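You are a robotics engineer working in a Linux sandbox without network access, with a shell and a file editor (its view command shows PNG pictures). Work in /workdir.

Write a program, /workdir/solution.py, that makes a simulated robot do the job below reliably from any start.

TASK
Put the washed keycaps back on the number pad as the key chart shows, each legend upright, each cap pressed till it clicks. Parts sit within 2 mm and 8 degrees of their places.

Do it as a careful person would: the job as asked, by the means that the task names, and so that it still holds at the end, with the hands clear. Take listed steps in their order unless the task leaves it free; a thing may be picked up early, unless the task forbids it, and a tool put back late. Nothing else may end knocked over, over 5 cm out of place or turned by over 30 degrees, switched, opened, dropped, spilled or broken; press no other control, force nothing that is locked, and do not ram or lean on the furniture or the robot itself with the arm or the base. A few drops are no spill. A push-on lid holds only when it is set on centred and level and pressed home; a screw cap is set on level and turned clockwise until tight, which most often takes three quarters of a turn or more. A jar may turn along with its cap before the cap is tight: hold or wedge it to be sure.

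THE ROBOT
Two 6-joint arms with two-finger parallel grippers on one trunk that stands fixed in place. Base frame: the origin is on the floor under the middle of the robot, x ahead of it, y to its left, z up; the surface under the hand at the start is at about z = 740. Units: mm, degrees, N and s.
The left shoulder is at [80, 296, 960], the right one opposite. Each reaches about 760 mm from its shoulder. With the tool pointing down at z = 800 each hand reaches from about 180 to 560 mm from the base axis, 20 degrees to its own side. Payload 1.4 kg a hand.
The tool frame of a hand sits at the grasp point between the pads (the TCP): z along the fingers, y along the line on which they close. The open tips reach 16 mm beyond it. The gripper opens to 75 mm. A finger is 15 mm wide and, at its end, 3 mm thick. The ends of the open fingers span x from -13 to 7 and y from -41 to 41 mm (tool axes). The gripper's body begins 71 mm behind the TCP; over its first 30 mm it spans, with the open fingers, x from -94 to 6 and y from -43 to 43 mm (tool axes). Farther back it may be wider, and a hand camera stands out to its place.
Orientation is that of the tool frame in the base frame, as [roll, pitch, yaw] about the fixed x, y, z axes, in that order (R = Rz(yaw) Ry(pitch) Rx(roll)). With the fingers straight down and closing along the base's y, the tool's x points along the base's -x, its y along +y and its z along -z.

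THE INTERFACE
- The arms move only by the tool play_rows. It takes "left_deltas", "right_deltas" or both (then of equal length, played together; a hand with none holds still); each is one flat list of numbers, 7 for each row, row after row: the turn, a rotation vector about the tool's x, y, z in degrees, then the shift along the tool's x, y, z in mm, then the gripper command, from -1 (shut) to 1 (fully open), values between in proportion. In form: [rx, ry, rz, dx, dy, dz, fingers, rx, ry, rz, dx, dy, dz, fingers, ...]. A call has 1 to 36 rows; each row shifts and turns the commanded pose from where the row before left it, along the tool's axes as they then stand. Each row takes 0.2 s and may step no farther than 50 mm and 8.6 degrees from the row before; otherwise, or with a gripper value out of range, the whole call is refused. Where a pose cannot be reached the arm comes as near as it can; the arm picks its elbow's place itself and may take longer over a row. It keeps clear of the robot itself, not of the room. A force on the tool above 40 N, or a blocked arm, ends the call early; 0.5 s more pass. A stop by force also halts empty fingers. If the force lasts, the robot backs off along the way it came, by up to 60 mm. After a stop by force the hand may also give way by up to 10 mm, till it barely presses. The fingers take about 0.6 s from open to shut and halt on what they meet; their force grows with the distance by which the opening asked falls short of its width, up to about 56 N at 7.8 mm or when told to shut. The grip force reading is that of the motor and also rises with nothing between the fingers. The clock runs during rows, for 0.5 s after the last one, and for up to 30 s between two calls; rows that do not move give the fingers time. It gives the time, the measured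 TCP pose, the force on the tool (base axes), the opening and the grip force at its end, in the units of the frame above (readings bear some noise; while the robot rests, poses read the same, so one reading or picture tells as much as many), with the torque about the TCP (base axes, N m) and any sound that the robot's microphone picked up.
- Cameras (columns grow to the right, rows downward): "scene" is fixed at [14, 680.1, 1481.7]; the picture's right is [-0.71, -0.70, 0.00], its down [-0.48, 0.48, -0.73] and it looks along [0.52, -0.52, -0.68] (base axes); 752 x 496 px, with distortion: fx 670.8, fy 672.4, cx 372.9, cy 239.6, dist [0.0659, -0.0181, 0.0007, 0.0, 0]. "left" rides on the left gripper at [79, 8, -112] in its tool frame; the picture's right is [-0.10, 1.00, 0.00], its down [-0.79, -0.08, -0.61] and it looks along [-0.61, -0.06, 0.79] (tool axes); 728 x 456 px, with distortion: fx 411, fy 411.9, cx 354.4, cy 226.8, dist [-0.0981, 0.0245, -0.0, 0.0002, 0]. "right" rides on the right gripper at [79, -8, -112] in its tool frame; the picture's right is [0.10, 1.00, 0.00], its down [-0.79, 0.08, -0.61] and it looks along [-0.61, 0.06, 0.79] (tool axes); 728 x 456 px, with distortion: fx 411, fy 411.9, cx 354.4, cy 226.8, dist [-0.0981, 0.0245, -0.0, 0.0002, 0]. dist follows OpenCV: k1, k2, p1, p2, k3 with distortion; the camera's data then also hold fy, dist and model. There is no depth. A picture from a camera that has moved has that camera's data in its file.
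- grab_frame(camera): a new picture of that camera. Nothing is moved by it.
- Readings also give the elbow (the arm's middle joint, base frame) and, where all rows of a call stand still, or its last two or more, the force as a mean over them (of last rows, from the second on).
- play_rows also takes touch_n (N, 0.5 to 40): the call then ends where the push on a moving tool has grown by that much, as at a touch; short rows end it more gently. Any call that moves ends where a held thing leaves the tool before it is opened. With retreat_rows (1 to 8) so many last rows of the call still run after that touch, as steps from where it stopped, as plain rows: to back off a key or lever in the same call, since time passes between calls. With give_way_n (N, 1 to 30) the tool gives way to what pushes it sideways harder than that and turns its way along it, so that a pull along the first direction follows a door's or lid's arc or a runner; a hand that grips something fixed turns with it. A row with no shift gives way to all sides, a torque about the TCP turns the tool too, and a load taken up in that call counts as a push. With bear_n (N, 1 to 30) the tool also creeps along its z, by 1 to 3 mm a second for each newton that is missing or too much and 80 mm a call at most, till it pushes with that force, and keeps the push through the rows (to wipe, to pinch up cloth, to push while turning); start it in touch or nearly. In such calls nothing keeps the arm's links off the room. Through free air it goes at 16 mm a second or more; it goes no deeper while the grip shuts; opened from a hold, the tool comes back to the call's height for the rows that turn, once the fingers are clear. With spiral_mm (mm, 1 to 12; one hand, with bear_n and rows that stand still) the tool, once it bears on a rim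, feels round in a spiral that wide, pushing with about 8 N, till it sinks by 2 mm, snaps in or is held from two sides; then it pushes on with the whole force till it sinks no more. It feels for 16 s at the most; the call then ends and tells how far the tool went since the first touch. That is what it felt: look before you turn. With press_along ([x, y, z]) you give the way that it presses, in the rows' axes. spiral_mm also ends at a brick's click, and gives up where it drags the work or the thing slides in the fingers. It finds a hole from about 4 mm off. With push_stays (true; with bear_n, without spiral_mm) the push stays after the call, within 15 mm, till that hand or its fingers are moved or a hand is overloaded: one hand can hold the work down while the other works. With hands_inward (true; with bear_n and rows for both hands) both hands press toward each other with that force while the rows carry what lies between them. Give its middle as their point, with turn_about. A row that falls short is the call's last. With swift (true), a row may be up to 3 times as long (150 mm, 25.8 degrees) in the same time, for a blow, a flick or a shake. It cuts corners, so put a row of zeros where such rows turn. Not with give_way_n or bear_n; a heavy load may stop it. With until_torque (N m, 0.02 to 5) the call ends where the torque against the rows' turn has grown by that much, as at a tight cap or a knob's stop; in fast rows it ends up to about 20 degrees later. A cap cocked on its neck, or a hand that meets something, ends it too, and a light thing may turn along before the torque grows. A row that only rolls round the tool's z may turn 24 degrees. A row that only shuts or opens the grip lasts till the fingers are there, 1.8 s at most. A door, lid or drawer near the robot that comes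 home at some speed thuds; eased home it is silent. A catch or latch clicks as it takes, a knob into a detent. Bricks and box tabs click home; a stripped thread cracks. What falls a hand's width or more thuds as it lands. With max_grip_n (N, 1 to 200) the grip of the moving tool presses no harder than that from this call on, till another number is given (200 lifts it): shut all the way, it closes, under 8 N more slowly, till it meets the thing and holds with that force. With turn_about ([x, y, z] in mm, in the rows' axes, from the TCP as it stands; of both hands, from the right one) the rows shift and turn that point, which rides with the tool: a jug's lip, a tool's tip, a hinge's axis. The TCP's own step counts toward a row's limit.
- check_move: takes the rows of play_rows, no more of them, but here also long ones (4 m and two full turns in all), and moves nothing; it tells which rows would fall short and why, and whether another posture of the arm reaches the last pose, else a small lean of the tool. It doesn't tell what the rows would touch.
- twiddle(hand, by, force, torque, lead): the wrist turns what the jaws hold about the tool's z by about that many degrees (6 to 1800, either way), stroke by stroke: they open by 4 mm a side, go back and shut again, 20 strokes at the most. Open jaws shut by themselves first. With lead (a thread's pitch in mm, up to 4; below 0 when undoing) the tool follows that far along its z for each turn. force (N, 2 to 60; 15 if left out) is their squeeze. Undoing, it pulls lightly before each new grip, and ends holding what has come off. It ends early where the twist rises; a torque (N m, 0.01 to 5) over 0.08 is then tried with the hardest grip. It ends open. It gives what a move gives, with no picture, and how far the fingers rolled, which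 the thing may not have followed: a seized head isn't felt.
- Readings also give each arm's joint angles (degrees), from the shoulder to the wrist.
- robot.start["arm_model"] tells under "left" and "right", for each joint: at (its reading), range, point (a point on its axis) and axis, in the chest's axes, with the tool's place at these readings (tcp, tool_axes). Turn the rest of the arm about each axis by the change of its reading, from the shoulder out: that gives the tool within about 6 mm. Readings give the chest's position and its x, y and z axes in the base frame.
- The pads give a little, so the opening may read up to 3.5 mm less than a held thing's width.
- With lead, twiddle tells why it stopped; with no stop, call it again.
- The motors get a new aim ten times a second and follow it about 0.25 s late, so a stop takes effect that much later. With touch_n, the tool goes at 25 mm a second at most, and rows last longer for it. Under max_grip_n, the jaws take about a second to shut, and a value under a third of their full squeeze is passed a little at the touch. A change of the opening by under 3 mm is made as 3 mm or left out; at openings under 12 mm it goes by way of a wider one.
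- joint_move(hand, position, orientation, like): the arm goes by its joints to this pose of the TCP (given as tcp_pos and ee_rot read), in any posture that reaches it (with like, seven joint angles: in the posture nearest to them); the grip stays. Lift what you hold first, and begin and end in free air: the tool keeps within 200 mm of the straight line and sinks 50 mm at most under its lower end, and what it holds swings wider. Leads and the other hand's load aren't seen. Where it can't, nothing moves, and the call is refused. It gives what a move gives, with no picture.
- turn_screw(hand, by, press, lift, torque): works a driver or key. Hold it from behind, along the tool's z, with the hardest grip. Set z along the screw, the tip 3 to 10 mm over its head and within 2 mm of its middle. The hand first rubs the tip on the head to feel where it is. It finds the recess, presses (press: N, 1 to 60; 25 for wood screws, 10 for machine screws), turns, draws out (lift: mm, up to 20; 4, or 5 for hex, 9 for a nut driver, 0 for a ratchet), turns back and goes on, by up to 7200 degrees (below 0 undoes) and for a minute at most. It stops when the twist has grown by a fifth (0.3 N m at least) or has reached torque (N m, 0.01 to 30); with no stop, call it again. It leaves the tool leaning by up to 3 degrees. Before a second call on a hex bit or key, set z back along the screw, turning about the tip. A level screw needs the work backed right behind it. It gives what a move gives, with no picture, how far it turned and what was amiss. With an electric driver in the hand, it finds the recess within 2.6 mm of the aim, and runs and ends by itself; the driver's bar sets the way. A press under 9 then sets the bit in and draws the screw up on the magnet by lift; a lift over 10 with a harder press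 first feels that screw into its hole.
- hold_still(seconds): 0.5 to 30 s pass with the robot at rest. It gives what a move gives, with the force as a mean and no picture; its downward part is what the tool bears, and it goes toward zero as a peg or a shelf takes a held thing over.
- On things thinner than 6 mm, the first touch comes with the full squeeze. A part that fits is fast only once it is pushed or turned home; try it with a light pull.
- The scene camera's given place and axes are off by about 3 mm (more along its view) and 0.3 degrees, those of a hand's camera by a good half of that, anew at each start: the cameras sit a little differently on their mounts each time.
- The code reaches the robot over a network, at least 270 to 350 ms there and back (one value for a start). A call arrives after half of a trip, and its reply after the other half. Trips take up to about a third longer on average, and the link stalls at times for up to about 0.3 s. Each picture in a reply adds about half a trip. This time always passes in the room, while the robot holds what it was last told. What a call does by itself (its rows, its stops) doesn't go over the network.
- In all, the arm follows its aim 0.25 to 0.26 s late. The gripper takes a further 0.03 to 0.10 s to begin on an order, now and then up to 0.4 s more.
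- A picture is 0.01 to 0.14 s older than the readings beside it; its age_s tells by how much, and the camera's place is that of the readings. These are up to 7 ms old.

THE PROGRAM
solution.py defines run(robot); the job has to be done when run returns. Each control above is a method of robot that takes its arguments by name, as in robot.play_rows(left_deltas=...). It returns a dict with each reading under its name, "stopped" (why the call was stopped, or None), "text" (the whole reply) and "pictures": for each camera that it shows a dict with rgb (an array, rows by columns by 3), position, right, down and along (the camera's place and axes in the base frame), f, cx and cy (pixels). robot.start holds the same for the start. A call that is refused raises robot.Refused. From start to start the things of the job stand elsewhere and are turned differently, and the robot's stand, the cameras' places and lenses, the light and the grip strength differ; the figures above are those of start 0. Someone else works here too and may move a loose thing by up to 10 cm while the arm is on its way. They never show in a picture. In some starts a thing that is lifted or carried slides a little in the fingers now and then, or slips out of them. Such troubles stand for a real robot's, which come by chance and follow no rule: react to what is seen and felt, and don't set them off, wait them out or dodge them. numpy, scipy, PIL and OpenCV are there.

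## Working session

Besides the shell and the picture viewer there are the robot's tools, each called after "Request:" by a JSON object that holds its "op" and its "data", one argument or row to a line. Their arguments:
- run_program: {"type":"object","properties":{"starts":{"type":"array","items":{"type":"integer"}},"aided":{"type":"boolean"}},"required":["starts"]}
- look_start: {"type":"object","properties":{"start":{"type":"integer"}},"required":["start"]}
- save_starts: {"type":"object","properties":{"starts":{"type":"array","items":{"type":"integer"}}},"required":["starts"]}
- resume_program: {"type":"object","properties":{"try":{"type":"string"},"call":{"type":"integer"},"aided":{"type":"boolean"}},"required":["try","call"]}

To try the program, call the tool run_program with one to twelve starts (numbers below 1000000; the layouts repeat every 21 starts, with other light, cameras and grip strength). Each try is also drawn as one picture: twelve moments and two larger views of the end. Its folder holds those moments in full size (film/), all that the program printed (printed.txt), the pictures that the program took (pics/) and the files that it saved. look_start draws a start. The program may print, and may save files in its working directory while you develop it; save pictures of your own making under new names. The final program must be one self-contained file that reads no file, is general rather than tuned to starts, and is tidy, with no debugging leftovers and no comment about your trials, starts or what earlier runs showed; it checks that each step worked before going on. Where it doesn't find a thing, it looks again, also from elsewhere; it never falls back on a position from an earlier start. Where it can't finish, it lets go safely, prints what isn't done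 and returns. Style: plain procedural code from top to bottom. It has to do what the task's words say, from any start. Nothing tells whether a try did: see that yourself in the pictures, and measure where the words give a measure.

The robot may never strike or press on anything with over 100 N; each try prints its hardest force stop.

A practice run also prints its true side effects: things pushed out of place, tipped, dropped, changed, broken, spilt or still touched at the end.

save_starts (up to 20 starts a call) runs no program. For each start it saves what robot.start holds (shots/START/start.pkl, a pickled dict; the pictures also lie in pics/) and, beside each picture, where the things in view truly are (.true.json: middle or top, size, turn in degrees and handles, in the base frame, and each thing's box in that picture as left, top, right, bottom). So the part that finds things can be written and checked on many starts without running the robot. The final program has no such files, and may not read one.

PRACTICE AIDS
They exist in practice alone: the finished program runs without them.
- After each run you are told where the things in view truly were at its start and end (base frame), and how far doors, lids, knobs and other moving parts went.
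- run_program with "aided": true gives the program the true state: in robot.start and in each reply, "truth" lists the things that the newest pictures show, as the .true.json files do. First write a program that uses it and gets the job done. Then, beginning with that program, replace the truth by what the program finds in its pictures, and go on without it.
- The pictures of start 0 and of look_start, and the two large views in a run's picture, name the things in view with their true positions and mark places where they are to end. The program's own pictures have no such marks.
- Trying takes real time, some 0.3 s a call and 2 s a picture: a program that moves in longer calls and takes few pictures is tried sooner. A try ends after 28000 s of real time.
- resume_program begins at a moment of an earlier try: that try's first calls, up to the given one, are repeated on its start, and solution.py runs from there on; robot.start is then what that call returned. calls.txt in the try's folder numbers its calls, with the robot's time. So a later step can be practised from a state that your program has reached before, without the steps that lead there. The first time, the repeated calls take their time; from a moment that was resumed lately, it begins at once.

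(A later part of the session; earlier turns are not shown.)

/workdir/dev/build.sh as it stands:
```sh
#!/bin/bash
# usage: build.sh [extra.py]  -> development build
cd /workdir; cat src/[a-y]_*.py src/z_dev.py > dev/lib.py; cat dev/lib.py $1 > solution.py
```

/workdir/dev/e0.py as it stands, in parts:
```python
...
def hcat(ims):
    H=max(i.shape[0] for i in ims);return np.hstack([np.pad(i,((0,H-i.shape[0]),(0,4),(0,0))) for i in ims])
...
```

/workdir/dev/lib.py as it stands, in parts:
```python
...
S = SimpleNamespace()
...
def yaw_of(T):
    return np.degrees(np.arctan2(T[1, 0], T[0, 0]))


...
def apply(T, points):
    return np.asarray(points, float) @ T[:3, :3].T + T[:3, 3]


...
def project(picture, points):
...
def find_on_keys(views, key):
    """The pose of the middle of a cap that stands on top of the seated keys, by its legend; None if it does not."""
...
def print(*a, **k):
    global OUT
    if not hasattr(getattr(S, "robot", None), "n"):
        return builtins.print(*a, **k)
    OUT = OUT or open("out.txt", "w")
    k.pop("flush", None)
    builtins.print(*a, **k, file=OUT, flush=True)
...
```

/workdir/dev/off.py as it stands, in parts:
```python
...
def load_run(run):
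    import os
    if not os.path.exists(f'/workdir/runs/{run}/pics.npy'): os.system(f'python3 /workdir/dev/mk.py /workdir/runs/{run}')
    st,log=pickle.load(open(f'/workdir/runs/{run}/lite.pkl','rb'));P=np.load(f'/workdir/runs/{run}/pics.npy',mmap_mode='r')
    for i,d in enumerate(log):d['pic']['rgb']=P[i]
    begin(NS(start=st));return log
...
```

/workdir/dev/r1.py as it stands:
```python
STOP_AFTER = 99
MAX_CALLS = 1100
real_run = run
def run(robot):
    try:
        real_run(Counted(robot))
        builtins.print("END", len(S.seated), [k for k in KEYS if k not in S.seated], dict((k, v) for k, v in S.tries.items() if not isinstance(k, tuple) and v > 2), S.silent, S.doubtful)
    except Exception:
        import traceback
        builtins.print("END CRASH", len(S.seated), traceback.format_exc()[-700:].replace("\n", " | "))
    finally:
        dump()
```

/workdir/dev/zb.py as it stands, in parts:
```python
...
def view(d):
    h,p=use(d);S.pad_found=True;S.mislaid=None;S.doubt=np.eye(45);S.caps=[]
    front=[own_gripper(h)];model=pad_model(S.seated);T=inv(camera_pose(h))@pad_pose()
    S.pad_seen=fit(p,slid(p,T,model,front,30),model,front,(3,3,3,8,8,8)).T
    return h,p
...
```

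```bash
cd /workdir && cat src/h_act.py
```

```text
# ---------------------------------------------------------------- searching the table

def search_area():
    radius = np.min([norm((COARSE - arm_base(hand))[..., :2], axis=2) for hand in HANDS], axis=0)
    return 1.0 * ((radius < 760) & (COARSE[..., 0] > 220) & (abs(COARSE[..., 1] - 80) < 500))


def survey_views():
    """Poses from which to look over the table, and how well each shows each part of it."""
    views = []
    for hand in HANDS:
        picture, mount = S.robot.start["pictures"][hand], pose(MOUNT[hand])
        shown = ~outline_mask(picture, apply(inv(mount), gripper_model(75)[0]), 15)
        shown = np.pad(shown[20:-20, 20:-20], 20)
        for inward in range(-24, 41, 8):
            for radius, tilt in ((280, -15), (400, -5), (485, 14), (500, 28)):
                T = over_table(hand, -inward if hand == "left" else inward, radius, tilt, 115)
                points = apply(inv(T @ mount), COARSE)
                sharpness = np.clip((470 - norm(points, axis=2)) / 200, 0, 1)
                views.append(SimpleNamespace(hand=hand, T=T, shows=sampled(picture, shown, points) * sharpness))
    return views


def views_in_reach():
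    return [view for view in S.views if strain(view.hand, view.T) < np.inf]


def look_from(view):
    travel(view.hand, view.T, 75)
    look(view.hand)
    S.unknown *= 1 - 0.85 * view.shows


def look_at(hand, place):
    """Look from where this hand sees a place on the table best."""
    near = norm(COARSE[..., :2] - place, axis=2) < 90
    look_from(max((view for view in views_in_reach() if view.hand == hand), key=lambda view: view.shows[near].sum()))


def explore():
    """Look where most is still unknown; False if no view would show much."""
    def worth(view):
        return (view.shows * S.unknown).sum() * (0.6 if view.hand in S.parked else 1)

    view = max(views_in_reach(), key=lambda view: worth(view) / (800 + norm((view.T - S.read[view.hand])[:3, 3])))
    print("EXPLORE", view.hand, view.T[:3, 3], "worth %.0f" % worth(view), "caps", len(S.caps))  #DEV
    if worth(view) < 12:
        return False
    look_from(view)
    return True


def find_pad():
    """Look for the pad: first where it was last seen, or else in the middle of the table."""
    place = pad_pose()[:2, 3] if S.state[PAD_STATE].any() else COARSE[S.unknown > 0][:, :2].mean(0)
    look_at("left", place)
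    S.unknown[norm(COARSE[..., :2] - place, axis=2) < 200] += 0 if S.pad_found else 1
    while not S.pad_found and explore():
        pass


def look_closely(place, hands=HANDS, swing=0):
    hand, T = close_view(place, hands, swing)
    if hand is None:
        return None
    travel(hand, T, 75)
    return look(hand)


def view_pad(hand, swing=0):
    """Look at the whole pad from above. Gives the picture if the pad was found in it."""
    picture = look_closely(pad_pose()[:3, 3], [hand], swing)
    return None if S.pad_seen is None else picture


def find_caps_missing():
    while sum(cap.distance < 450 for cap in S.caps) < len(KEYS) - len(S.seated) and explore():
        pass


def survey():
    """Find the pad, with both hands' cameras."""
    find_pad()
    for hand in HANDS if S.pad_found else ():
        view_pad(hand)


# ---------------------------------------------------------------- handling a cap

def holding(hand):
    """Is the cap still between the fingers? If not, lift them clear and have it looked for."""
    if S.held is not None and (S.reading[hand + "_width"] < 9 or "left the tool" in S.reading["text"]):
        print("   DROPPED", S.held.key, true_of_key(S.held.key))  #DEV
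        S.held.T = tool_pose(hand) @ shift(*TIP)
        S.mislaid, S.held = S.held, None
        lose(S.mislaid, S.mislaid.T)
        rise(hand, 25)
    return S.held is not None


def tell_way_up(cap, hand):
    """Two legends differ from their half turn only by lying a hair to the left, which shows in views along them.

    False if the hand cannot get such a view."""
    key, turns, room, asides = cap.key, upright_turns(cap), obstacles(6, cap), []
    views = [view for tilt in (-6, 10, 28)
             if (view := easiest(cap, cap.T, room, [new_grasp(hand, turned, tilt, direct=True) for turned in turns]))]
    if not views:
        return False
    for i in range(9):
        centred = views[i * len(views) // 9].grip @ shift(0, 3 * (i % 3 - 1) - MOUNT[hand][4], 0)
        travel(hand, shift(0, 0, 40 - i) @ cap.T @ centred, 60)
        picture = look(hand)
        if not is_listed(cap) or cap.key != key:
            return True
        if cap.seen is not None:
            asides.append(legend_aside(hand, picture, cap, turns[0]))
    is_first = sum(np.clip(aside, -0.25, 0.25) for aside in asides if abs(aside) < 1) >= 0
    cap.doubt[KEYS.index(key), turns[1 if is_first else 0] // 90] += 20
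    print("  WAY UP", key, hand, np.array(asides), "%.3f" % np.mean(asides), "yaw %.0f" % wrap(yaw_of(cap.T) + upright_turns(cap)[0] - 90), true_of_key(key))  #DEV
    return True


def hover_over(cap, grasp):
    """Look at a cap from just above until it is clear how to take it. Gives that grasp."""
    for _ in range(3):
        if cap.key in SAME_BOTH_WAYS and len(upright_turns(cap)) == 2 and tell_way_up(cap, grasp.hand):
            break
        print("  hover", cap.key, grasp.hand, grasp.turned, grasp.tilt, "cost %.1f" % grasp.cost, cap.T[:2, 3], "yaw %.0f" % yaw_of(cap.T), cap.roll, grasp.release)  #DEV
        S.tries[cap.key, grasp.hand, grasp.turned, grasp.tilt] += 1
        travel(grasp.hand, shift(0, 0, 32) @ cap.T @ grasp.grip, wide_opening(cap, grasp.turned))
        key, turns = cap.key, set(upright_turns(cap))
        look(grasp.hand)
        if is_listed(cap) and cap.seen is None and not cap.roll:
            lose(cap, cap.T)
        if not is_listed(cap) or cap.key != key:
            return None
        if turns == set(upright_turns(cap)) and easiest(cap, cap.T, obstacles(3, cap), [grasp]):
            return grasp
        grasp = best_grasp(cap)
        if grasp is None:
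            break
    return None


def is_held_high(cap):
    """Is the cap held level and so high on its sides that the fingers will fit between the keys?"""
    ahead, aside, height = apply(cap.grip, TIP)
    return cap.seen is not None and 7.8 < height < 10.2 and abs(ahead + aside) < 3 and abs(cap.grip[2, 1]) < 0.1


def pick(cap, grasp):
    """Take a cap from the mat, checking in pictures where the fingers stand and then how they hold it."""
    hand, along, lift, excess = grasp.hand, flat(0, 0, grasp.turned, 0), 0, 0
    opening, aim = wide_opening(cap, grasp.turned), apply(inv(along) @ grasp.grip, TIP)
    tolerance = (1.3, 1.5, 0.6) if grasp.direct else (1.6, 1.8, 1.1)
    for attempt in range(7):
        reach(hand, shift(0, 0, lift - excess) @ cap.T @ grasp.grip, 9, tolerance)
        look(hand)
        if cap.roll and cap.seen is None:
            cap.seen = inv(camera_pose(hand)) @ cap.T
        if not is_listed(cap) or cap.seen is None:
            break
        lift = np.clip((camera_pose(hand) @ cap.seen)[2, 3] - TABLE_Z, -4, 4)
        tip = apply(inv(S.mount[hand] @ cap.seen @ along), TIP)
        twist = wrap(yaw_of(inv(cap.T @ along) @ tool_pose(hand)) - 180)
        print("  at cap", tip - aim, "twist %.1f lift %.1f" % (twist, lift))  #DEV
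        miss = np.r_[tip - aim + (0, 0, excess), twist] / ((2, 2.2, 0.9, 4) if grasp.direct else (2.5, 2.7, 1.9, 5))
        if abs(miss).max() > 1 + 0.1 * attempt:
            continue
        if grasp.turned % 90:
            send(hand, [0] * 4, max_grip_n=GENTLE)
        else:
            send(hand, [0], max_grip_n=FIRM)
        if S.reading[hand + "_width"] > 9:
            R = (inv(cap.T @ along) @ tool_pose(hand))[:3, :3]
            cap.grip, cap.mark = squared(along @ frame(R, tip - R @ TIP)), None
            print("  GRIP h %.1f felt %.1f" % (tip[2], felt_height(hand, cap)), S.reading[hand + "_finger_force"])  #DEV
            see_held(hand, snapshot(hand), cap, [own_gripper(hand)])
            if attempt > 4 or cap.roll or (is_held_high(cap) if grasp.direct else felt_height(hand, cap) < 10):
                forget(cap)
                S.held = cap
                break
            excess = np.clip(0.7 * (felt_height(hand, cap) - tip[2]), -1.5, 1.5)
        send(hand, [opening])
    rise(hand, 22)
    if cap.roll and is_listed(cap):
        lose(cap, cap.T)
    return holding(hand)


def let_go(hand, opening):
    send(hand, [min(opening, 75)])
    S.held, S.opening[hand] = None, S.reading[hand + "_width"]
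    rise(hand, 30)


def set_down(hand, release=None):
    """Stand the held cap on a free place of the mat, turned for the next grasp; with a new tilt, roll it over."""
    cap = S.held
    for _ in range(3):
        place = set_down_place(cap, hand, cap.grip, obstacles(4), release)[1]
        if place is None:
            place, release = cap.T, None
        print("  set down", cap.key, hand, place[:2, 3], "yaw %.0f" % yaw_of(place), release)  #DEV
        travel(hand, shift(0, 0, 22) @ place @ rolled(cap, cap.grip, release))
        if not holding(hand):
            return
        look(hand)
        if all(norm((other.T - place)[:2, 3]) > 30 for other in S.caps):
            break
    lower(hand, place @ rolled(cap, cap.grip, release), 6)
    if not holding(hand):
        return
    ease_off(hand)
    let_go(hand, S.reading[hand + "_width"] + 22)
    if cap.roll:
        lose(cap, place)
        look_closely(place[:3, 3])
    else:
        cap.T, cap.distance = place, 200
        S.caps.append(cap)


def rake(cap, way):
    """Draw a cap that is too far out to be gripped nearer, pressing lightly on it with the shut fingers."""
    for height in (45, 30):
        print("  RAKE", cap.key, way.hand, "cost %.1f" % way.cost, cap.T[:2, 3], apply(way.T, TIP), way.T[:3, 2], true_of_key(cap.key))  #DEV
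        travel(way.hand, shift(0, 0, height) @ way.T, 0)
        look(way.hand)
        hand, way = way.hand, best_rake(cap) if is_listed(cap) else None
        if way is None or way.hand != hand:
            return
    reach(hand, shift(0, 0, 14) @ way.T, 10, (2, 2, 4))
    lower(hand, way.T, 6)
    steps = [way.way * part - (0, 0, min(8 + 50 * part, 18)) for part in np.linspace(0.06, 1, 13)]
    play(hand, [joints_for(hand, shift(*step) @ way.T) for step in steps])
    rise(hand, 35)
    lose(cap, cap.T)
    look_closely(cap.T[:3, 3] + way.way)


# ---------------------------------------------------------------- seating a cap

def is_due(key):
    """Each row is filled from the right, because between two seated caps the opening fingers would jam."""
    return all(other in S.seated or S.tries[other] >= MOST_TRIES for other, (row, column) in CHART.items()
               if column < CHART[key][1] and abs(row - CHART[key][0]) < 1)


def can_seat(hand):
    """If the held cap is known for sure and held so that this hand can seat it, turn its frame upright."""
    cap = S.held
    if not (cap.key and is_due(cap.key) and is_held_high(cap) and is_sure(cap) and S.pad_found):
        return False
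    for turned in upright_turns(cap):
        grip = flat(0, 0, -turned, 0) @ cap.grip
        if abs(wrap(yaw_of(grip) - 180)) < 20 and strain(hand, pad_pose() @ seat(cap.key) @ grip) < np.inf:
            cap.grip, cap.doubt = grip, np.roll(cap.doubt, -turned // 90, axis=1)
            cap.T, cap.mark = cap.T @ flat(0, 0, turned, 0), turn((0, 0, -turned))[:2, :2] @ cap.mark
            return True
    return False


def off_seat(hand):
    """How the held cap is turned and shifted from its seat in the last picture."""
    off = six(inv(S.held.grip @ S.mount[hand] @ S.pad_seen @ seat(S.held.key)))
    print("  off seat", off, "F", S.reading[hand + "_force"], true_of_key(S.held.key))  #DEV
    return off


def sees_pad(hand, pressing=False):
    """Look, and tell whether the pad was found. A pressing arm bends, so nothing is learnt about it then."""
    known = S.state, S.doubt.copy()
    look(hand)
    if pressing:
        S.state, S.doubt = known
    return S.pad_seen is not None


def takes_stem(key, off):
    """Under a light push, has the cap sunk as deep as only its socket allows? Distance is hard to see."""
    ray = inv(S.pad_seen @ seat(key))[:3, 3]
    ray, miss = ray / norm(ray), off[3:] + (0, 0, 2.0)
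    return abs(miss @ ray) < 3 and norm(np.cross(miss, ray)) < 1.3


def click(hand):
    """Press harder and harder until a click is heard."""
    for force in (14, 20, 27):
        if not S.clicked and not S.reading["stopped"]:
            push(hand, force)
            print("  pushed", force, S.clicked)  #DEV


def seat_cap(hand):
    """Set the held cap on its stem and press it till it clicks.

    If it misses, the next descent allows for that. It stays in the hand if it may have been twisted by a neighbour."""
    cap, aim, lead = S.held, np.array([-0.2, 0]), np.array([-0.7, 0])
    above = lambda place, height: pad_pose() @ shift(*place, height) @ seat(cap.key) @ cap.grip
    travel(hand, above(aim, 25))
    mishap(hand)  #DEV
    if holding(hand):
        look(hand)
    S.clicked = False
    for attempt in range(7):
        if not holding(hand) or not can_seat(hand):
            return
        reach(hand, above(aim, 16), 7, (0.8, 0.7, 2))
        off = off_seat(hand) if holding(hand) and sees_pad(hand) else None
        if (off is None or not is_held_high(cap) or norm(off[3:5] - aim) > 1.1 + 0.12 * attempt
                or norm(off[:3]) > 4 + 0.3 * attempt):
            continue
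        lower(hand, above(lead, 0), 7, FIRM)
        off = off_seat(hand) if not S.clicked and holding(hand) and sees_pad(hand, pressing=True) else None
        on_stem = off is not None and takes_stem(cap.key, off)
        if on_stem and SKIP_CLICK:  #DEV
            ease_off(hand); let_go(hand, max(S.reading[hand + "_width"], 13) + 3.3)  #DEV
            cap.T, S.mislaid = pad_pose(), cap; S.tries["mislaid"] = 0  #DEV
            return  #DEV
        if on_stem:
            click(hand)
        ease_off(hand)
        if on_stem or S.clicked:
            let_go(hand, max(S.reading[hand + "_width"], 13) + 3.3)
            cap.T, S.mislaid = pad_pose(), None if S.clicked else cap
            return confirm(hand, cap) if S.clicked else None
        print("  NOT SEATED")  #DEV
        if holding(hand):
            rise(hand, 24)
        if off is None or off[5] > 4:
            return
        lead = lead - np.clip(0.35 * off[3:5], -0.8, 0.8)


def confirm(hand, cap):
    """Check from above that a pressed cap stands on its stem."""
    S.seated.add(cap.key)
    S.silent = S.silent - {cap.key} if S.clicked else S.silent | {cap.key}
    picture = view_pad(hand)
    print("  SEATED", cap.key, picture is not None and sits_on_stem(picture, cap.key), "clicked", S.clicked, S.match, true_of_key(cap.key))  #DEV
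    if picture and not (sits_on_stem(picture, cap.key) or S.clicked and not stem_shows(picture, cap.key)):
        S.seated.remove(cap.key)
        S.mislaid = cap


def press_from_above(cap):
    """Click a cap that sits loosely on its stem, with the shut fingers. Off its middle they would only tilt it."""
    grasp, lead, S.clicked = seating_grasps(cap.key)[0], np.array([-1.2, 0]), False
    hand, pressing = grasp.hand, grip_pose(grasp.tilt, 0, CAP_HEIGHT)
    above = lambda height: pad_pose() @ shift(*lead, height) @ seat(cap.key) @ pressing
    travel(hand, above(22), 0)
    for attempt in range(6):
        for _ in range(2):
            look(hand)
            reach(hand, above(9), 7, (1, 1, 2))
        lower(hand, above(0), 7)
        if sees_pad(hand, pressing=True):
            miss = apply(inv(S.mount[hand] @ S.pad_seen @ seat(cap.key)), TIP)[:2]
            print("  tip at", miss, lead, true_of_key(cap.key))  #DEV
            lead = lead - np.clip(0.6 * miss, -2, 2)
            if norm(miss) < 1.8 + 0.2 * attempt:
                click(hand)
        ease_off(hand)
        rise(hand, 20)
        if S.clicked:
            break
    print("  PRESSED", cap.key, S.clicked, attempt)  #DEV
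    confirm(hand, cap)


def pinch_out(cap, pinch, landmark):
    """Take a cap that lies on the pad or hemmed in, aiming by a landmark's pose, and lay it on a free place."""
    hand, relative = pinch.hand, inv(landmark()) @ pinch.T
    print("  PINCH", hand, pinch.yaw, pinch.opening, pinch.note, true_of_key(cap.key))  #DEV
    S.tries["pinch", pinch.yaw % 180 // 30] += 1
    travel(hand, shift(0, 0, 26) @ pinch.T, pinch.opening)
    for height, tolerance in ((16, 2), (0, 0.8)):
        look(hand)
        reach(hand, shift(0, 0, height) @ landmark() @ relative, 17 - height / 2, (1.5, 1.5, tolerance))
    send(hand, [0] * 4, max_grip_n=GENTLE)
    forget(cap)
    S.held = new_cap(cap.kind, ON_SIDE, landmark())
    S.held.grip, S.held.mark = pinch.grip, None
    if holding(hand):
        rise(hand, 25)
    if holding(hand):
        set_down(hand)


def recover():
    """Deal with a cap that left the hand unseated: on its stem, elsewhere on the pad, or on the mat."""
    cap, views, stray = S.mislaid, [], None
    cap.kind = cap.key or cap.kind
    S.tries["mislaid"] += 1
    for hand, swing in (("left", 0), ("left", -45), ("right", 20), ("left", 30)):
        picture = view_pad(hand, swing) if S.pad_found else None
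        if picture is None:
            continue
        loose = [key for key in keys_to_do() if sits_on_stem(picture, key)]
        if loose:
            cap.key, S.mislaid = loose[0], None
            return press_from_above(cap)
        views.append(stray_signs(hand, picture, cap.kind))
        stray = find_on_keys(views, cap.kind)
        if stray is None:
            stray = find_stray(views, cap.kind)
        if stray is None or len(views) == 3:
            break
    S.mislaid, pinch = None, None if stray is None else best_pinch(cap.kind, pad_pose() @ stray)
    if pinch is not None:
        return pinch_out(cap, pinch, pad_pose)
    lose(cap, cap.T)
    look_closely(cap.T[:3, 3])


# ---------------------------------------------------------------- the job

ORDER = (None, "-", "*", "/", "Num", "+", "9", "8", "7", "6", "5", "4", "Enter", "3", "2", "1", ".", "0")
MOST_TRIES = 16


def handle(cap, grasp):
    """Take a cap and seat it; if it cannot be seated yet, stand it on a better place."""
    print("CAP", cap.key, "time %.0f" % S.reading["time_s"], true_of_key(cap.key))  #DEV
    grasp = hover_over(cap, grasp)
    if grasp is not None and pick(cap, grasp) and can_seat(grasp.hand):
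        seat_cap(grasp.hand)
    if S.held is not None:
        set_down(grasp.hand, grasp.release)


def free_hemmed_in(cap):
    """The last resort for a cap that leaves no room for a usual grasp. False if there is none for a pinch either."""
    pinch = best_pinch(cap.kind, cap.T @ resting(cap.kind, cap.roll) @ shift(0, 0, CAP_HEIGHT / 2))
    if pinch is not None:
        S.tries[cap.key] += 1
        pinch_out(cap, pinch, lambda: cap.T)
    return pinch is not None


def move_next_cap():
    """Do the next thing that brings a cap nearer to its stem, tipped caps first. False if nothing can be done."""
    name_caps()
    caps = [cap for cap in S.caps if (cap.key or cap.roll) and S.tries[cap.key] < MOST_TRIES * (1 if cap.key else 3)]
    blocked = []
    for cap in sorted(caps, key=lambda cap: ORDER.index(cap.key)):
        if cap.key and not is_due(cap.key) and all(gap(cap.T, other.T) > 60 for other in blocked):
            continue
        key, grasp = cap.key, best_grasp(cap) if cap.steep or not cap.roll else None
        if grasp is not None:
            handle(cap, grasp)
        elif not cap.steep:
            print("  closer look for", cap.key, cap.roll, cap.T[:2, 3])  #DEV
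            look_closely(cap.T[:3, 3])
            cap.steep = True
        elif (way := best_rake(cap)) is not None:
            rake(cap, way)
        else:
            print("  no grasp for", cap.key, cap.roll, cap.T[:2, 3])  #DEV
            blocked.append(cap)
            continue
        S.tries[key] += 1
        return True
    return any(free_hemmed_in(cap) for cap in blocked)


def keys_to_do():
    return [key for key in KEYS if key not in S.seated and S.tries[key] < MOST_TRIES]


def work():
    """Seat the caps one by one. When none can be taken, search pad and table anew; at last do without those missing."""
    searches = 0
    while keys_to_do():
        checkpoint()  #DEV
        if len(S.seated) >= STOP_AFTER:  #DEV
            break  #DEV
        if not S.pad_found:
            find_pad()
        if S.pad_found and S.mislaid is not None and S.tries["mislaid"] < 25:
            recover()
            continue
        find_caps_missing()
        if S.pad_found and move_next_cap() or explore():
            continue
        searches += 1
        if searches < 3:
            S.unknown, S.mislaid = search_area(), new_cap(next(filter(is_due, keys_to_do())), UPRIGHT, pad_pose())
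        else:
            S.tries.update({key: MOST_TRIES for key in keys_to_do() if is_due(key)})
```

```bash
cd /workdir && cat src/e_legend.py src/i_run.py src/z_dev.py dev/r8.py dev/final.py dev/off.py; ls runs | tail -20
```

```text
# ---------------------------------------------------------------- reading legends

# Each legend as pen strokes, in tenths of a millimetre to the right of and above the cap's middle.
STROKES = {
    "Num": "-49,-15 -49,18 -26,-15 -26,18 | -13,9 -12,-12 -5,-14 4,-13 4,9 "
           "| 18,-15 19,8 33,7 33,-15 | 33,7 47,8 49,-15",
    "/": "-7,-36 7,36",
    "*": "-2,15 -2,28 | -17,18 -2,15 12,18 | -11,2 -2,15 7,2",
    "-": "-28,15 30,15",
    "+": "-29,6 29,6 | 0,-23 0,35",
    ".": "0,-28 0,-30",
    "Enter": "-34,14 -51,14 -51,-13 -34,-13 | -51,1 -36,1 | -22,-14 -22,5 -6,5 -6,-14 | 7,12 7,-14 "
             "| 32,-12 20,-12 20,4 32,4 35,-3 20,-3 | 46,-13 46,6 51,7",
    "0": "0,33 13,28 19,10 19,-10 13,-28 0,-33 -13,-28 -19,-10 -19,10 -13,28 0,33",
    "1": "-15,24 3,33 3,-31 | -16,-31 21,-31",
    "2": "-19,21 -9,31 5,31 17,22 13,6 -14,-19 -21,-32 19,-32",
    "3": "-18,23 -9,32 10,31 19,19 9,1 -2,1 | 9,1 20,-16 14,-30 -7,-33 -20,-22",
    "4": "13,-32 13,32 5,29 -25,-17 22,-17",
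    "5": "17,33 -15,33 -17,2 3,7 17,3 22,-16 12,-30 -6,-32 -19,-23",
    "6": "16,25 2,33 -13,27 -20,6 -16,-25 -1,-33 16,-28 19,-8 11,3 -3,4 -20,-5 | -25,-50 25,-50",
    "7": "-19,32 22,32 0,-8 -6,-33",
    "8": "0,2 13,7 19,21 9,33 -9,33 -19,21 -13,7 0,2 15,-4 21,-19 11,-32 -11,-32 -21,-19 -15,-4 0,2",
    "9": "-19,-24 -6,-32 12,-27 20,-2 14,27 0,34 -17,29 -21,9 -11,-4 8,-3 19,8 | -25,-50 25,-50"}
KEYS = list(CHART)
SAME_BOTH_WAYS = ("0", "/")
UNLIKELY = 40.0


def drawn_legend(key):
    """A key's legend at four pixels to the millimetre."""
    ink = np.zeros((720, 720), np.uint8)
    for stroke in STROKES[key].split("|"):
        points = np.array([point.split(",") for point in stroke.split()], int) * (4, -4) + 360
        cv2.polylines(ink, [points], False, 255, 30 if key in ("Num", "Enter", "*") else 46)
    ink = cv2.resize(ink, (72, 72), interpolation=cv2.INTER_AREA).astype(np.float32)
    return (ink + ink[::-1, ::-1]) / 2 if key in SAME_BOTH_WAYS else ink


LEGENDS = {key: drawn_legend(key) for key in KEYS}
SHIFTS = np.dstack(np.meshgrid(*[np.arange(-12, 13)] * 2, indexing="ij"))


def top_face(picture, T, kind, half=24):
    """The ink on the top of the cap at T without its shading, how the camera blurs it, and how much it can tell."""
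    steps = (half - 0.5 - np.arange(2 * half)) / 4
    points = apply(T, np.dstack(np.meshgrid(steps, steps, LEGEND_Z, indexing="ij")))
    grey = sampled(picture, picture["rgb"].mean(2), points)
    ink, shading = -np.log(grey + 5) if colour_of(kind) == LIGHT else grey, norm(T[:3, 3]) / 30
    pixels = project(picture, points)
    spread = (pixels[[half + 1, half], [half, half + 1]] - pixels[half, half]).T
    blur = np.exp(-0.5 * np.square(SHIFTS[4:-4, 4:-4] @ spread.T / 0.8).sum(2)).astype(np.float32)
    return SimpleNamespace(ink=ink - cv2.GaussianBlur(ink, (0, 0), shading), shading=shading, blur=blur,
                           worth=min(abs(np.linalg.det(spread)) * 150, 60))


def as_shown(face, legend):
    """A drawn legend as it would look on this face."""
    legend = cv2.filter2D(legend, -1, face.blur)
    return legend - cv2.GaussianBlur(legend, (0, 0), face.shading)


def likeness(face, key, quarter):
    """How well a face matches a legend turned by so many quarters, at each of the shifts."""
    legend = as_shown(face, np.rot90(LEGENDS[key], quarter))
    return np.maximum(cv2.matchTemplate(legend, face.ink, cv2.TM_CCOEFF_NORMED), 0)


def legend_shift(face, key, quarter=0, least=0.68):
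    """How far from its place on the face the legend appears, ahead and aside; very far if it does not."""
    match = cv2.resize(likeness(face, key, quarter), None, fx=15, fy=15, interpolation=cv2.INTER_LANCZOS4)
    place = (np.array(divmod(match.argmax(), len(match))) - len(match) // 2) / 60
    S.match = match.max(), place  #DEV
    return place if match.max() > least else np.full(2, 99.0)


def read_legend(face, kind):
    """For each key and quarter turn: how unlikely it is that the face shows that legend. None if it shows none."""
    doubt = np.full((len(KEYS), 4), np.inf)
    for i, key in enumerate(KEYS):
        for quarter in range(4):
            if colour_of(key) == colour_of(kind) and (np.roll(extra_size(key), quarter) == extra_size(kind)).all():
                doubt[i, quarter] = (face.worth * np.log(1.02 - likeness(face, key, quarter) ** 2)
                                     + 0.35 * np.square(SHIFTS).sum(2)).min()
    i, quarter = divmod(doubt.argmin(), 4)
    return np.minimum(doubt - doubt.min(), UNLIKELY) if norm(legend_shift(face, KEYS[i], quarter)) < 1.5 else None



def inspect_pad():
    """Check each legend on the finished pad, with the other hand's camera too if need be. Bare stems are done again."""
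    S.doubtful = set(S.seated)
    for hand in sorted(HANDS, key=lambda hand: hand in S.parked):
        picture = view_pad(hand) if S.doubtful else None
        if picture is not None:
            S.doubtful = {key for key in S.doubtful if not sits_on_stem(picture, key)}
            S.seated -= {key for key in S.doubtful if stem_shows(picture, key)}


def clear_hands():
    """Put down what is still held, and take both hands away."""
    for hand in set(HANDS) - S.parked:
        renew_aim(hand)
        if holding(hand):
            set_down(hand)
        elif S.opening[hand] == 0:
            let_go(hand, S.reading[hand + "_width"] + 4)
        park(hand)


def run(robot):
    begin(robot)
    for hand in HANDS:
        calibrate(hand, developed(robot.start["pictures"][hand]))
    for _ in range(3):
        try:
            survey()
            work()
            inspect_pad()
        except Exception as error:
            print("Interrupted:", repr(error))
            print(__import__("traceback").format_exc())  #DEV
            S.fresh = dict.fromkeys(HANDS, 0)
        clear_hands()
        if not keys_to_do():
            break
    print(f"{len(S.seated)} of {len(KEYS)} caps are on their stems.")
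    for note, keys in (("Not put back:", set(KEYS) - S.seated), ("Pressed, but no click heard:", S.silent & S.seated),
                       ("Legend not made out at the end:", S.doubtful & S.seated)):
        if keys:
            print(note, *sorted(keys))
DEBUG = True
import pickle, time, copy
np.set_printoptions(precision=2, suppress=True, linewidth=200)
LOG = []
WALL_TIME = {}
T0 = time.time()
class Counted:
    def __init__(self, robot, n=0, start=None):
        self.r, self.n, self.Refused, self.truth = robot, n, robot.Refused, robot.start.get("truth")
        self.start = dict(start or {}, **robot.start)
        if start: self.start.update({k: start[k] for k in ("arm_model", "chest position", "pictures")})
    def __getattr__(self, name):
        def call(**k):
            self.n += 1
            if self.n > MAX_CALLS: raise RuntimeError('too many calls')
            t0 = time.time(); r = getattr(self.r, name)(**k); WALL_TIME[name] = WALL_TIME.get(name, 0) + np.array([1, time.time() - t0])
            if r.get("truth"): self.truth = r["truth"]
            return r
        return call
def true_of(word):
    return [(t["name"][:-7], t.get("centre"), t.get("yaw"), {k: v for k, v in t.items() if k not in ("name", "centre", "yaw", "size", "box")}) for t in S.robot.truth or [] if word in t["name"]]
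def trace(hand, n):
    r = S.reading
    extra = [l for l in r["text"].split("\n") if not l.startswith(("left", "right", "chest", "time_s"))]
    print("   #%d t %.0f %s %2d rows p" % (S.robot.n, r["time_s"], hand[0], n), r[hand + "_tcp_pos"], "aim-q", S.aim_joints[hand] - S.joints[hand], "F", r[hand + "_force"], "w", r[hand + "_width"], r[hand + "_finger_force"], extra or "", flush=True)
def keep(hand, picture, reply, tag=""):
    picture["n"] = len(LOG)
    LOG.append(dict(h=hand, pic=dict(reply["pictures"][hand], marks=picture.setdefault("marks", [])), call=S.robot.n, truth=reply.get("truth"), tag=tag, r={k: v for k, v in S.reading.items() if k not in ("pictures", "truth")}, state=S.state.copy(), mount=S.mount[hand].copy(), aim=dict(S.aim_joints), seated=set(S.seated), read=S.read[hand], q=S.joints[hand]))
    return picture
def plain_start():
    return {k: v for k, v in S.robot.start.items() if k not in ("truth",)}
def dump():
    pickle.dump((plain_start(), LOG), open("log.pkl", "wb"))
def checkpoint():
    d = {k: v for k, v in vars(S).items() if k != "robot"}
    d["reading"] = {k: v for k, v in S.reading.items() if k not in ("pictures", "truth")}
    d.pop("views", None)
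    pickle.dump((plain_start() if not getattr(S, "saved", 0) else None, d), open("ck%d.pkl" % S.robot.n, "wb")); S.saved = S.robot.n if not getattr(S, "saved", 0) else S.saved
    print("checkpoint", S.robot.n, "wall %.0f cpu %.0f" % (time.time() - T0, time.process_time()), WALL_TIME, flush=True)
def restore(robot, folder, n):
    start, d = pickle.load(open("/workdir/runs/%s/ck%d.pkl" % (folder, n), "rb"))
    start = start or pickle.load(open("/workdir/runs/%s/ck%d.pkl" % (folder, d["saved"]), "rb"))[0]
    S.clicked = False; vars(S).update(d)
    S.robot = Counted(robot, n, start); S.views = survey_views(); S.saved = 0
import builtins
OUT = None
def print(*a, **k):
    global OUT
    if not hasattr(getattr(S, "robot", None), "n"):
        return builtins.print(*a, **k)
    OUT = OUT or open("out.txt", "w")
    k.pop("flush", None)
    builtins.print(*a, **k, file=OUT, flush=True)
np.set_printoptions(legacy="1.25")
STOP_AFTER = 99
SKIP_CLICK = False
MAX_CALLS = 1100
NAMES = dict(zip("0123456789", "zero one two three four five six seven eight nine".split()), **{"Num": "num", "/": "slash", "*": "star", "-": "minus", "+": "plus", "Enter": "enter", ".": "point"})
def true_of_key(key):
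    return [(t["centre"], t["yaw"], t["tilt"], t["foot_top_z"]) for t in S.robot.truth or [] if "keycap" in t["name"] and (NAMES.get(key, "?") in t["name"] or key == "." and "dot" in t["name"])]
def restore_at(robot, folder, n):
    import glob, re
    k = max(x for x in (int(re.findall(r"ck(\d+)", f)[0]) for f in glob.glob("/workdir/runs/%s/ck*.pkl" % folder)) if x <= n)
    restore(robot, folder, k); S.robot.n = n
    if k < n:
        take_reading(robot.start); S.fresh = {h: 0 for h in HANDS}
        S.aim, S.aim_joints = dict(S.read), dict(S.joints)
        S.opening = {h: 0 if S.reading[h + "_finger_force"] > 3 else S.reading[h + "_width"] for h in HANDS}
        S.parked = {h for h in S.parked if S.read[h][2, 3] > 900}
MISHAPS = []
def mishap(hand):
    """dev test of the recovery code: open the fingers over the pad"""
    if MISHAPS and MISHAPS[0][0] <= len(S.seated) and S.held is not None:
        _, dx, dy, dz = MISHAPS.pop(0)
        print("  MISHAP", dx, dy, dz)
        go(hand, shift(dx, dy, dz) @ tool_pose(hand))
        send(hand, [S.reading[hand + "_width"] + 12]); send(hand, [0], max_grip_n=25)
FOLDER, CALL, DROPS = "@F", @C, @D
MAX_CALLS = CALL + 700
def mishap(hand):
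    if DROPS and S.held is not None and S.held.key == DROPS[0][0]:
        key, x, y, yaw, height = DROPS.pop(0)
        print("  MISHAP", x, y, yaw, height)
        go(hand, pad_pose() @ flat(x, y, yaw, SEAT_Z + CAP_HEIGHT + height) @ S.held.grip)
        send(hand, [S.reading[hand + "_width"] + 12]); send(hand, [S.opening[hand]] * 2)
        rise(hand, 20); send(hand, [0], max_grip_n=25)
def run(robot):
    restore_at(robot, FOLDER, CALL)
    try:
        work()
        inspect_pad()
        clear_hands()
    finally:
        dump()
    builtins.print("END", len(S.seated), DROPS)
import glob, ast, re, sys, builtins
text = "".join(open(f).read() for f in sorted(glob.glob('/workdir/src/[a-y]_*.py')))
text = "\n".join(l for l in text.split("\n") if not l.rstrip().endswith("#DEV")).rstrip() + "\n"
text = re.sub(r"\n{4,}", "\n\n\n", text)
text = re.sub(r"(?<!\n)\n\n(def |@|# ---)", lambda m: "\n\n\n" + m.group(1), text)
text = re.sub(r"(# -{20,}[^\n]*)\n\n\n", r"\1\n\n", text)
open(sys.argv[1] if len(sys.argv) > 1 else '/workdir/final.py', 'w').write(text)
tree = ast.parse(text)
loads = [n.id for n in ast.walk(tree) if isinstance(n, ast.Name) and isinstance(n.ctx, ast.Load)]
top = set()
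for n in tree.body:
    if isinstance(n, ast.FunctionDef): top.add(n.name)
    elif isinstance(n, (ast.Import, ast.ImportFrom)): top |= {a.asname or a.name for a in n.names}
    else: top |= {m.id for m in ast.walk(n) if isinstance(m, ast.Name) and isinstance(m.ctx, ast.Store)}
print("unused top:", sorted(top - set(loads) - {"run"}))
for f in tree.body:
    if isinstance(f, ast.FunctionDef):
        st = {m.id for m in ast.walk(f) if isinstance(m, ast.Name) and isinstance(m.ctx, ast.Store)} | {a.arg for m in ast.walk(f) if isinstance(m, ast.arguments) for a in m.args + ([m.kwarg] if m.kwarg else [])} | {m.name for m in ast.walk(f) if isinstance(m, (ast.FunctionDef, ast.ExceptHandler)) and m is not f}
        ld = {m.id for m in ast.walk(f) if isinstance(m, ast.Name) and isinstance(m.ctx, ast.Load)}
        if st - ld - {"_"}: print("unused in", f.name, st - ld - {"_"})
        if ld - st - top - set(dir(builtins)): print("UNDEFINED in", f.name, ld - st - top - set(dir(builtins)))
        if st & top: print("shadows in", f.name, st & top)
attrs = lambda c: {n.attr for n in ast.walk(tree) if isinstance(n, ast.Attribute) and isinstance(n.value, ast.Name) and n.value.id == "S" and isinstance(n.ctx, c)}
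print("S unread", attrs(ast.Store) - attrs(ast.Load), "S unset", attrs(ast.Load) - attrs(ast.Store))
print("lines", text.count("\n"), "long", [(i + 1, len(l)) for i, l in enumerate(text.split("\n")) if len(l) > 120])
import pickle,sys,time,json,numpy as np,cv2
from types import SimpleNamespace as NS
from lib import *
from e0 import hcat,vcat,kname as _k
def kname(n):
    k=_k(n);return {'num':'Num','enter':'Enter'}.get(k,k)
def load_start(s):
    d=pickle.load(open(f'/workdir/shots/{s}/start.pkl','rb'));begin(NS(start=d));S.seated=set();return d
def truth(s):
    th={}
    for c in ['scene','left','right']:
        for t in json.load(open(f'/workdir/shots/{s}/pics/000_{c}.true.json'))['things']:
            if t['name'].endswith('keycap'):th[kname(t['name'])]=t
    return th
def fl(p):
    p=developed(p);p.pop('marks',None);return p
def marks(p,sc=2,box=None,gamma=1):
    im=cv2.resize((255*np.clip(p['rgb'][:,:,::-1]/255,0,1)**gamma).astype('u1'),None,fx=sc,fy=sc,interpolation=cv2.INTER_CUBIC)
    for u,g in p.get('marks',[]):
        for a,o in zip(((u+.5)*sc-.5).round().astype(int),g):cv2.circle(im,tuple(a),0 if sc<3 else 1,(0,255,255) if o else (255,0,255),-1)
    if box is not None:im=im[int(box[1]*sc):int(box[3]*sc),int(box[0]*sc):int(box[2]*sc)]
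    return im
def load_run(run):
    import os
    if not os.path.exists(f'/workdir/runs/{run}/pics.npy'): os.system(f'python3 /workdir/dev/mk.py /workdir/runs/{run}')
    st,log=pickle.load(open(f'/workdir/runs/{run}/lite.pkl','rb'));P=np.load(f'/workdir/runs/{run}/pics.npy',mmap_mode='r')
    for i,d in enumerate(log):d['pic']['rgb']=P[i]
    begin(NS(start=st));return log
def use(d):
    h=d['h'];S.reading=d['r'];S.state=d['state'].copy();S.mount[h]=d['mount'];S.read[h]=d['read'];S.joints[h]=d['q'];S.seated=set(d['seated']);return h,fl(d['pic'])
import lib
def replay(d):
    h=d['h'];S.reading=d['r'];S.opening[h]=d['r'][h+'_width']
    def snap(h,tag=''):
        take_pose(h,d['read'],d['q']);return fl(d['pic'])
    lib.snapshot=snap;return look(h)
def quiet():lib.print=lambda *a,**k:None
def all_truth(log):
    th={}
    for d in log:
        for t in d['truth'] or []:
            if 'keycap' in t['name']:th.setdefault(kname(t['name']),t)
    return th
def load_ck(run,n):
    import glob,re
    ns=sorted(int(re.findall(r'ck(\d+)',f)[0]) for f in glob.glob(f'/workdir/runs/{run}/ck*.pkl'))
    k=max(x for x in ns if x<=n)
    vars(S).update(pickle.load(open(f'/workdir/runs/{run}/ck{k}.pkl','rb'))[1]);return k
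058_start20
058_start47
058_start48
058_start49
058_start52
058_start56
059_start58
059_start59
059_start60
059_start61
059_start62
059_start63
059_start64
059_start65
059_start66
059_start67
059_start68
059_start69
060_start60
061_start64
```

```bash
cd /workdir && grep -n "on keys\|MISHAP\|stray\|PINCH\|SEATED\|DROPPED\|LOSE\|^CAP" runs/061_start64/out.txt | cut -c1-220
```

```text
2:CAP 1 time 1044 [([505.0, 223.0, 746.0], 155.0, 0, [740.0, 752.0])]
36:  MISHAP 20 10 30 14
43:   DROPPED 1 [([541.0, 110.0, 783.0], -61.0, 0, [776.0, 789.0])]
44:   LOSE 1 0 [538.32 108.77 815.13]
50:  on keys 1 1 match 0.82 [18.5 10.5] yaw 32 [18.88 10.8  43.  ]
54:  on keys 2 1 match 0.83 [18.25 10.25] yaw 32 [18.84 10.83 43.  ]
60:  on keys 3 1 match 0.85 [18.25 10.25] yaw 32 [19.   10.57 43.  ]
61:  PINCH left 300 30 tilt 18 ahead -5 height 37.0 hold 108 cost -11.8 [([541.0, 110.0, 783.0], -61.0, 0, [776.0, 789.0])]
92:   LOSE None 101 [420.  90. 740.]
97:CAP 1 time 1166 [([419.0, 93.0, 746.0], -40.0, 0, [740.0, 752.0])]
115:  MISHAP 10 0 -40 25
122:   DROPPED 1 [([530.0, 102.0, 783.0], -129.0, 0, [776.0, 789.0])]
123:   LOSE 1 0 [530.8   99.96 827.42]
129:  on keys 1 1 match 0.90 [8.   2.75] yaw -40 [ 8.25  2.56 43.  ]
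133:  on keys 2 1 match 0.91 [7.75 2.25] yaw -40 [ 8.13  2.77 43.  ]
139:  on keys 3 1 match 0.90 [7.75 2.25] yaw -40 [ 8.14  2.59 43.  ]
140:  PINCH left 50 30 tilt 5 ahead -5 height 37.1 hold 117 cost -11.4 [([530.0, 102.0, 783.0], -129.0, 0, [776.0, 789.0])]
189:   LOSE None 101 [420.  90. 740.]
194:CAP 1 time 1290 [([421.0, 90.0, 746.0], 141.0, 0, [740.0, 752.0])]
258:  SEATED 1 True clicked True (0.9541979, array([-0.08,  0.22])) [([504.0, 129.0, 770.0], -89.0, 0, [764.0, 776.0])]
260:CAP . time 1353 []
286:CAP . time 1388 []
316:  MISHAP 8 20 45 16
323:   DROPPED . []
324:   LOSE . 0 [528.08 118.64 816.55]
330:  on keys 1 . match 0.89 [ 3.25 18.25] yaw 136 []
334:  on keys 2 . match 0.73 [ 4.25 18.75] yaw 112 []
335:  stray 2 support 26 [-115.14   94.83    1.98   23.19   25.9    24.69] []
336:   LOSE . 0 [528.08 118.64 816.55]
433:  on keys 1 . match 0.89 [ 2.75 17.5 ] yaw 152 []
437:  on keys 2 . match 0.75 [ 4.5 19. ] yaw 104 []
438:  stray 2 support 24 [  14.99   93.62 -131.56   22.97   24.06   26.41] []
439:   LOSE None 0 [521.88  99.42 740.  ]
556:  on keys 1 . match 0.91 [ 3. 18.] yaw 144 []
560:  on keys 2 . match 0.73 [ 4.25 18.75] yaw 112 []
561:  stray 2 support 25 [ 61.95  43.56 -59.32  23.06  24.13  26.14] []
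562:   LOSE None 0 [522.03  99.4  740.  ]
675:CAP 0 time 1894 [([523.0, -145.0, 746.0], 168.0, 0, [740.0, 752.0])]
701:CAP 0 time 1923 [([523.0, -145.0, 746.0], 168.0, 0, [740.0, 752.0])]
726:CAP 0 time 1953 [([481.0, 1.0, 746.0], -131.0, 0, [740.0, 752.0])]
770:  SEATED 0 True clicked True (0.9628878, array([-0.03,  0.25])) [([485.0, 119.0, 770.0], -92.0, 0, [764.0, 776.0])]
```

```bash
cd /workdir && bash dev/build.sh dev/r1.py; sed -n 318,336p runs/061_start64/out.txt | cut -c1-160; cat > dev/zd.py <<'EOF'
import sys; sys.path.insert(0,'dev')
from zb import *
log=load_run('061_start64')
print([(d['call'],d['h'],len(d['seated'])) for d in log])
EOF
python dev/zd.py
```

```text
      went [-1.21 -1.61 -1.46] [ 0.12  0.27 -0.23  0.26 -0.32 -0.02]
   #627 t 1431 l  1 rows p [527.1, 112.7, 818.7] aim-q [-0.15 -0.24  0.23 -0.26  0.33  0.09] F [0.7, -0.5, -0.6] w 26.5 0.2 
   #628 t 1432 l  2 rows p [527.2, 112.7, 818.7] aim-q [-0.14 -0.26  0.27 -0.27  0.33  0.09] F [0.0, -0.9, -0.4] w 26.5 0.1 
   #629 t 1434 l  8 rows p [525.4, 113.8, 835.8] aim-q [ 0.01 -0.36 -0.   -0.22 -0.05 -0.07] F [-0.9, 0.4, 0.0] w 26.5 0.1 
   #630 t 1437 l  1 rows p [525.5, 113.8, 835.9] aim-q [ 0.02 -0.37  0.05 -0.26 -0.05 -0.06] F [-0.9, 0.1, -1.1] w 0.0 21.5 
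   DROPPED . []
   LOSE . 0 [528.08 118.64 816.55]
   #631 t 1439 l  8 rows p [525.3, 113.6, 862.4] aim-q [-0.03  0.19 -0.12  0.19 -0.   -0.  ] F [4.2, -1.3, 1.0] w 0.0 21.4 
checkpoint 631 wall 1245 cpu 19 {'play_rows': array([116.  , 339.76]), 'grab_frame': array([37.  , 49.15]), 'joint_move': array([4.  , 4.12])}
   #632 t 1444 l 20 rows p [499.7, 104.6, 827.1] aim-q [-0.08  0.11 -0.42 -0.14 -0.08 -0.05] F [-4.1, 1.6, -0.3] w 75.0 0.0 
      went [-2.47  0.56 -0.96] [ 0.08 -0.11  0.42  0.14  0.08  0.05]
      pad 0.73 580 shown 1.0 [ 0.05 -0.13  0.13  1.    0.48  0.11]
  on keys 1 . match 0.89 [ 3.25 18.25] yaw 136 []
   #634 t 1449 l 14 rows p [512.6, 116.2, 826.3] aim-q [-0.06 -0.05 -0.24 -0.26 -0.11 -0.04] F [-3.3, 1.3, -1.3] w 75.0 0.1 
      went [-2.31  0.72 -1.44] [0.06 0.05 0.24 0.26 0.11 0.04]
      pad 0.70 644 shown 1.0 [-0.19  0.22 -0.1   0.62  0.29 -0.07]
  on keys 2 . match 0.73 [ 4.25 18.75] yaw 112 []
  stray 2 support 26 [-115.14   94.83    1.98   23.19   25.9    24.69] []
   LOSE . 0 [528.08 118.64 816.55]
[(476, 'left', 14), (483, 'left', 14), (485, 'left', 14), (487, 'left', 14), (497, 'left', 14), (499, 'left', 14), (502, 'right', 14), (505, 'left', 14), (507, 'left', 14), (514, 'left', 14), (520, 'left', 14), (522, 'left', 14), (524, 'left', 14), (526, 'left', 14), (537, 'left', 14), (539, 'left', 14), (542, 'right', 14), (546, 'left', 14), (550, 'left', 14), (561, 'left', 14), (567, 'left', 14), (569, 'left', 14), (574, 'left', 14), (576, 'left', 14), (578, 'left', 14), (581, 'left', 14), (586, 'left', 14), (588, 'left', 14), (590, 'left', 14), (597, 'left', 15), (600, 'right', 15), (602, 'right', 15), (604, 'right', 15), (607, 'right', 15), (614, 'left', 15), (621, 'left', 15), (623, 'left', 15), (633, 'left', 15), (635, 'left', 15), (637, 'left',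 15), (639, 'left', 15), (641, 'left', 15), (643, 'left', 15), (645, 'left', 15), (647, 'left', 15), (649, 'left', 15), (652, 'right', 15), (655, 'right', 15), (657, 'right', 15), (659, 'right', 15), (661, 'right', 15), (664, 'left', 15), (666, 'left', 15), (668, 'left', 15), (670, 'left', 15), (672, 'left', 15), (674, 'left', 15), (676, 'left', 15), (679, 'right', 15), (681, 'right', 15), (683, 'right', 15), (685, 'right', 15), (688, 'left', 15), (690, 'left', 15), (692, 'left', 15), (694, 'left', 15), (697, 'left', 15), (699, 'left', 15), (701, 'left', 15), (703, 'left', 15), (705, 'left', 15), (707, 'left', 15), (709, 'left', 15), (712, 'right', 15), (714, 'right', 15), (716, 'right', 15), (718, 'right', 15), (720, 'right', 15), (722, 'right', 15), (725, 'left', 15), (727, 'left', 15), (729, 'left', 15), (731, 'left', 15), (733, 'left', 15), (735, 'left', 15), (737, 'left', 15), (739, 'left', 15), (741, 'left', 15), (743, 'left', 15), (746, 'right', 15), (748, 'right', 15), (750, 'right', 15), (752, 'right', 15), (754, 'right', 15), (757, 'left', 15), (759, 'left', 15), (761, 'left', 15), (763, 'left', 15), (765, 'left', 15), (767, 'left', 15), (769, 'left', 15), (771, 'left', 15), (773, 'left', 15), (775, 'left', 15), (777, 'left', 15), (780, 'right', 15), (782, 'right', 15), (784, 'right', 15), (786, 'right', 15), (788, 'right', 15), (790, 'right', 15), (793, 'left', 15), (795, 'left', 15), (797, 'left', 15), (799, 'left', 15), (801, 'left', 15), (803, 'left', 15), (805, 'left', 15), (807, 'left', 15), (809, 'left', 15), (812, 'left', 15), (815, 'right', 15), (817, 'right', 15), (819, 'right', 15), (821, 'right', 15), (823, 'right', 15), (825, 'right', 15), (827, 'right', 15), (829, 'right', 15), (831, 'right', 15), (833, 'right', 15), (836, 'right', 15), (838, 'right',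 15), (840, 'right', 15), (842, 'right', 15), (844, 'right', 15), (846, 'right', 15), (848, 'right', 15), (851, 'right', 15), (858, 'left', 15), (861, 'left', 15), (863, 'left', 15), (866, 'left', 15), (868, 'left', 15), (870, 'left', 15), (876, 'left', 16), (878, 'left', 16), (881, 'right', 16)]
```

```bash
cd /workdir && cat > dev/zd.py <<'EOF'
import sys; sys.path.insert(0,'dev')
from zb import *
log=load_run('061_start64')
V=[];ims=[]
for d in log:
    if d['call'] in (633,635,637):
        h,p=view(d);V.append(NS(picture=p,T=S.pad_seen))
        c=project(p,apply(S.pad_seen,(4,18,49))).round().astype(int)
        ims.append(cv2.resize(np.ascontiguousarray(p['rgb'][max(c[1]-60,0):c[1]+70,c[0]-70:c[0]+70,::-1]).astype('u1'),None,fx=4,fy=4,interpolation=cv2.INTER_CUBIC))
        print(d['call'],[t for t in d['truth'] if 'keycap' in t['name'] and t['centre'][2]>775])
cv2.imwrite('dev/v.png',hcat(ims))
for v in V:
    find_on_keys([v],'.');print(S.support[0],S.support[1][:3,3],yaw_of(S.support[1]))
print([t['name'] for t in log[-1]['truth']])
EOF
python dev/zd.py
```

```text
633 []
635 []
637 []
0.8869199 [ 3.25 18.25 42.45] 136.0
0.70645005 [ 5.5  19.   42.45] 88.0
0.8281032 [ 3.25 18.25 42.45] 136.0
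['num lock keycap', 'slash keycap', 'star keycap', 'minus keycap', 'digit seven keycap', 'digit eight keycap', 'digit nine keycap', 'plus keycap', 'digit four keycap', 'digit five keycap', 'digit six keycap', 'digit one keycap', 'digit two keycap', 'digit three keycap', 'enter keycap', 'digit zero keycap']
```

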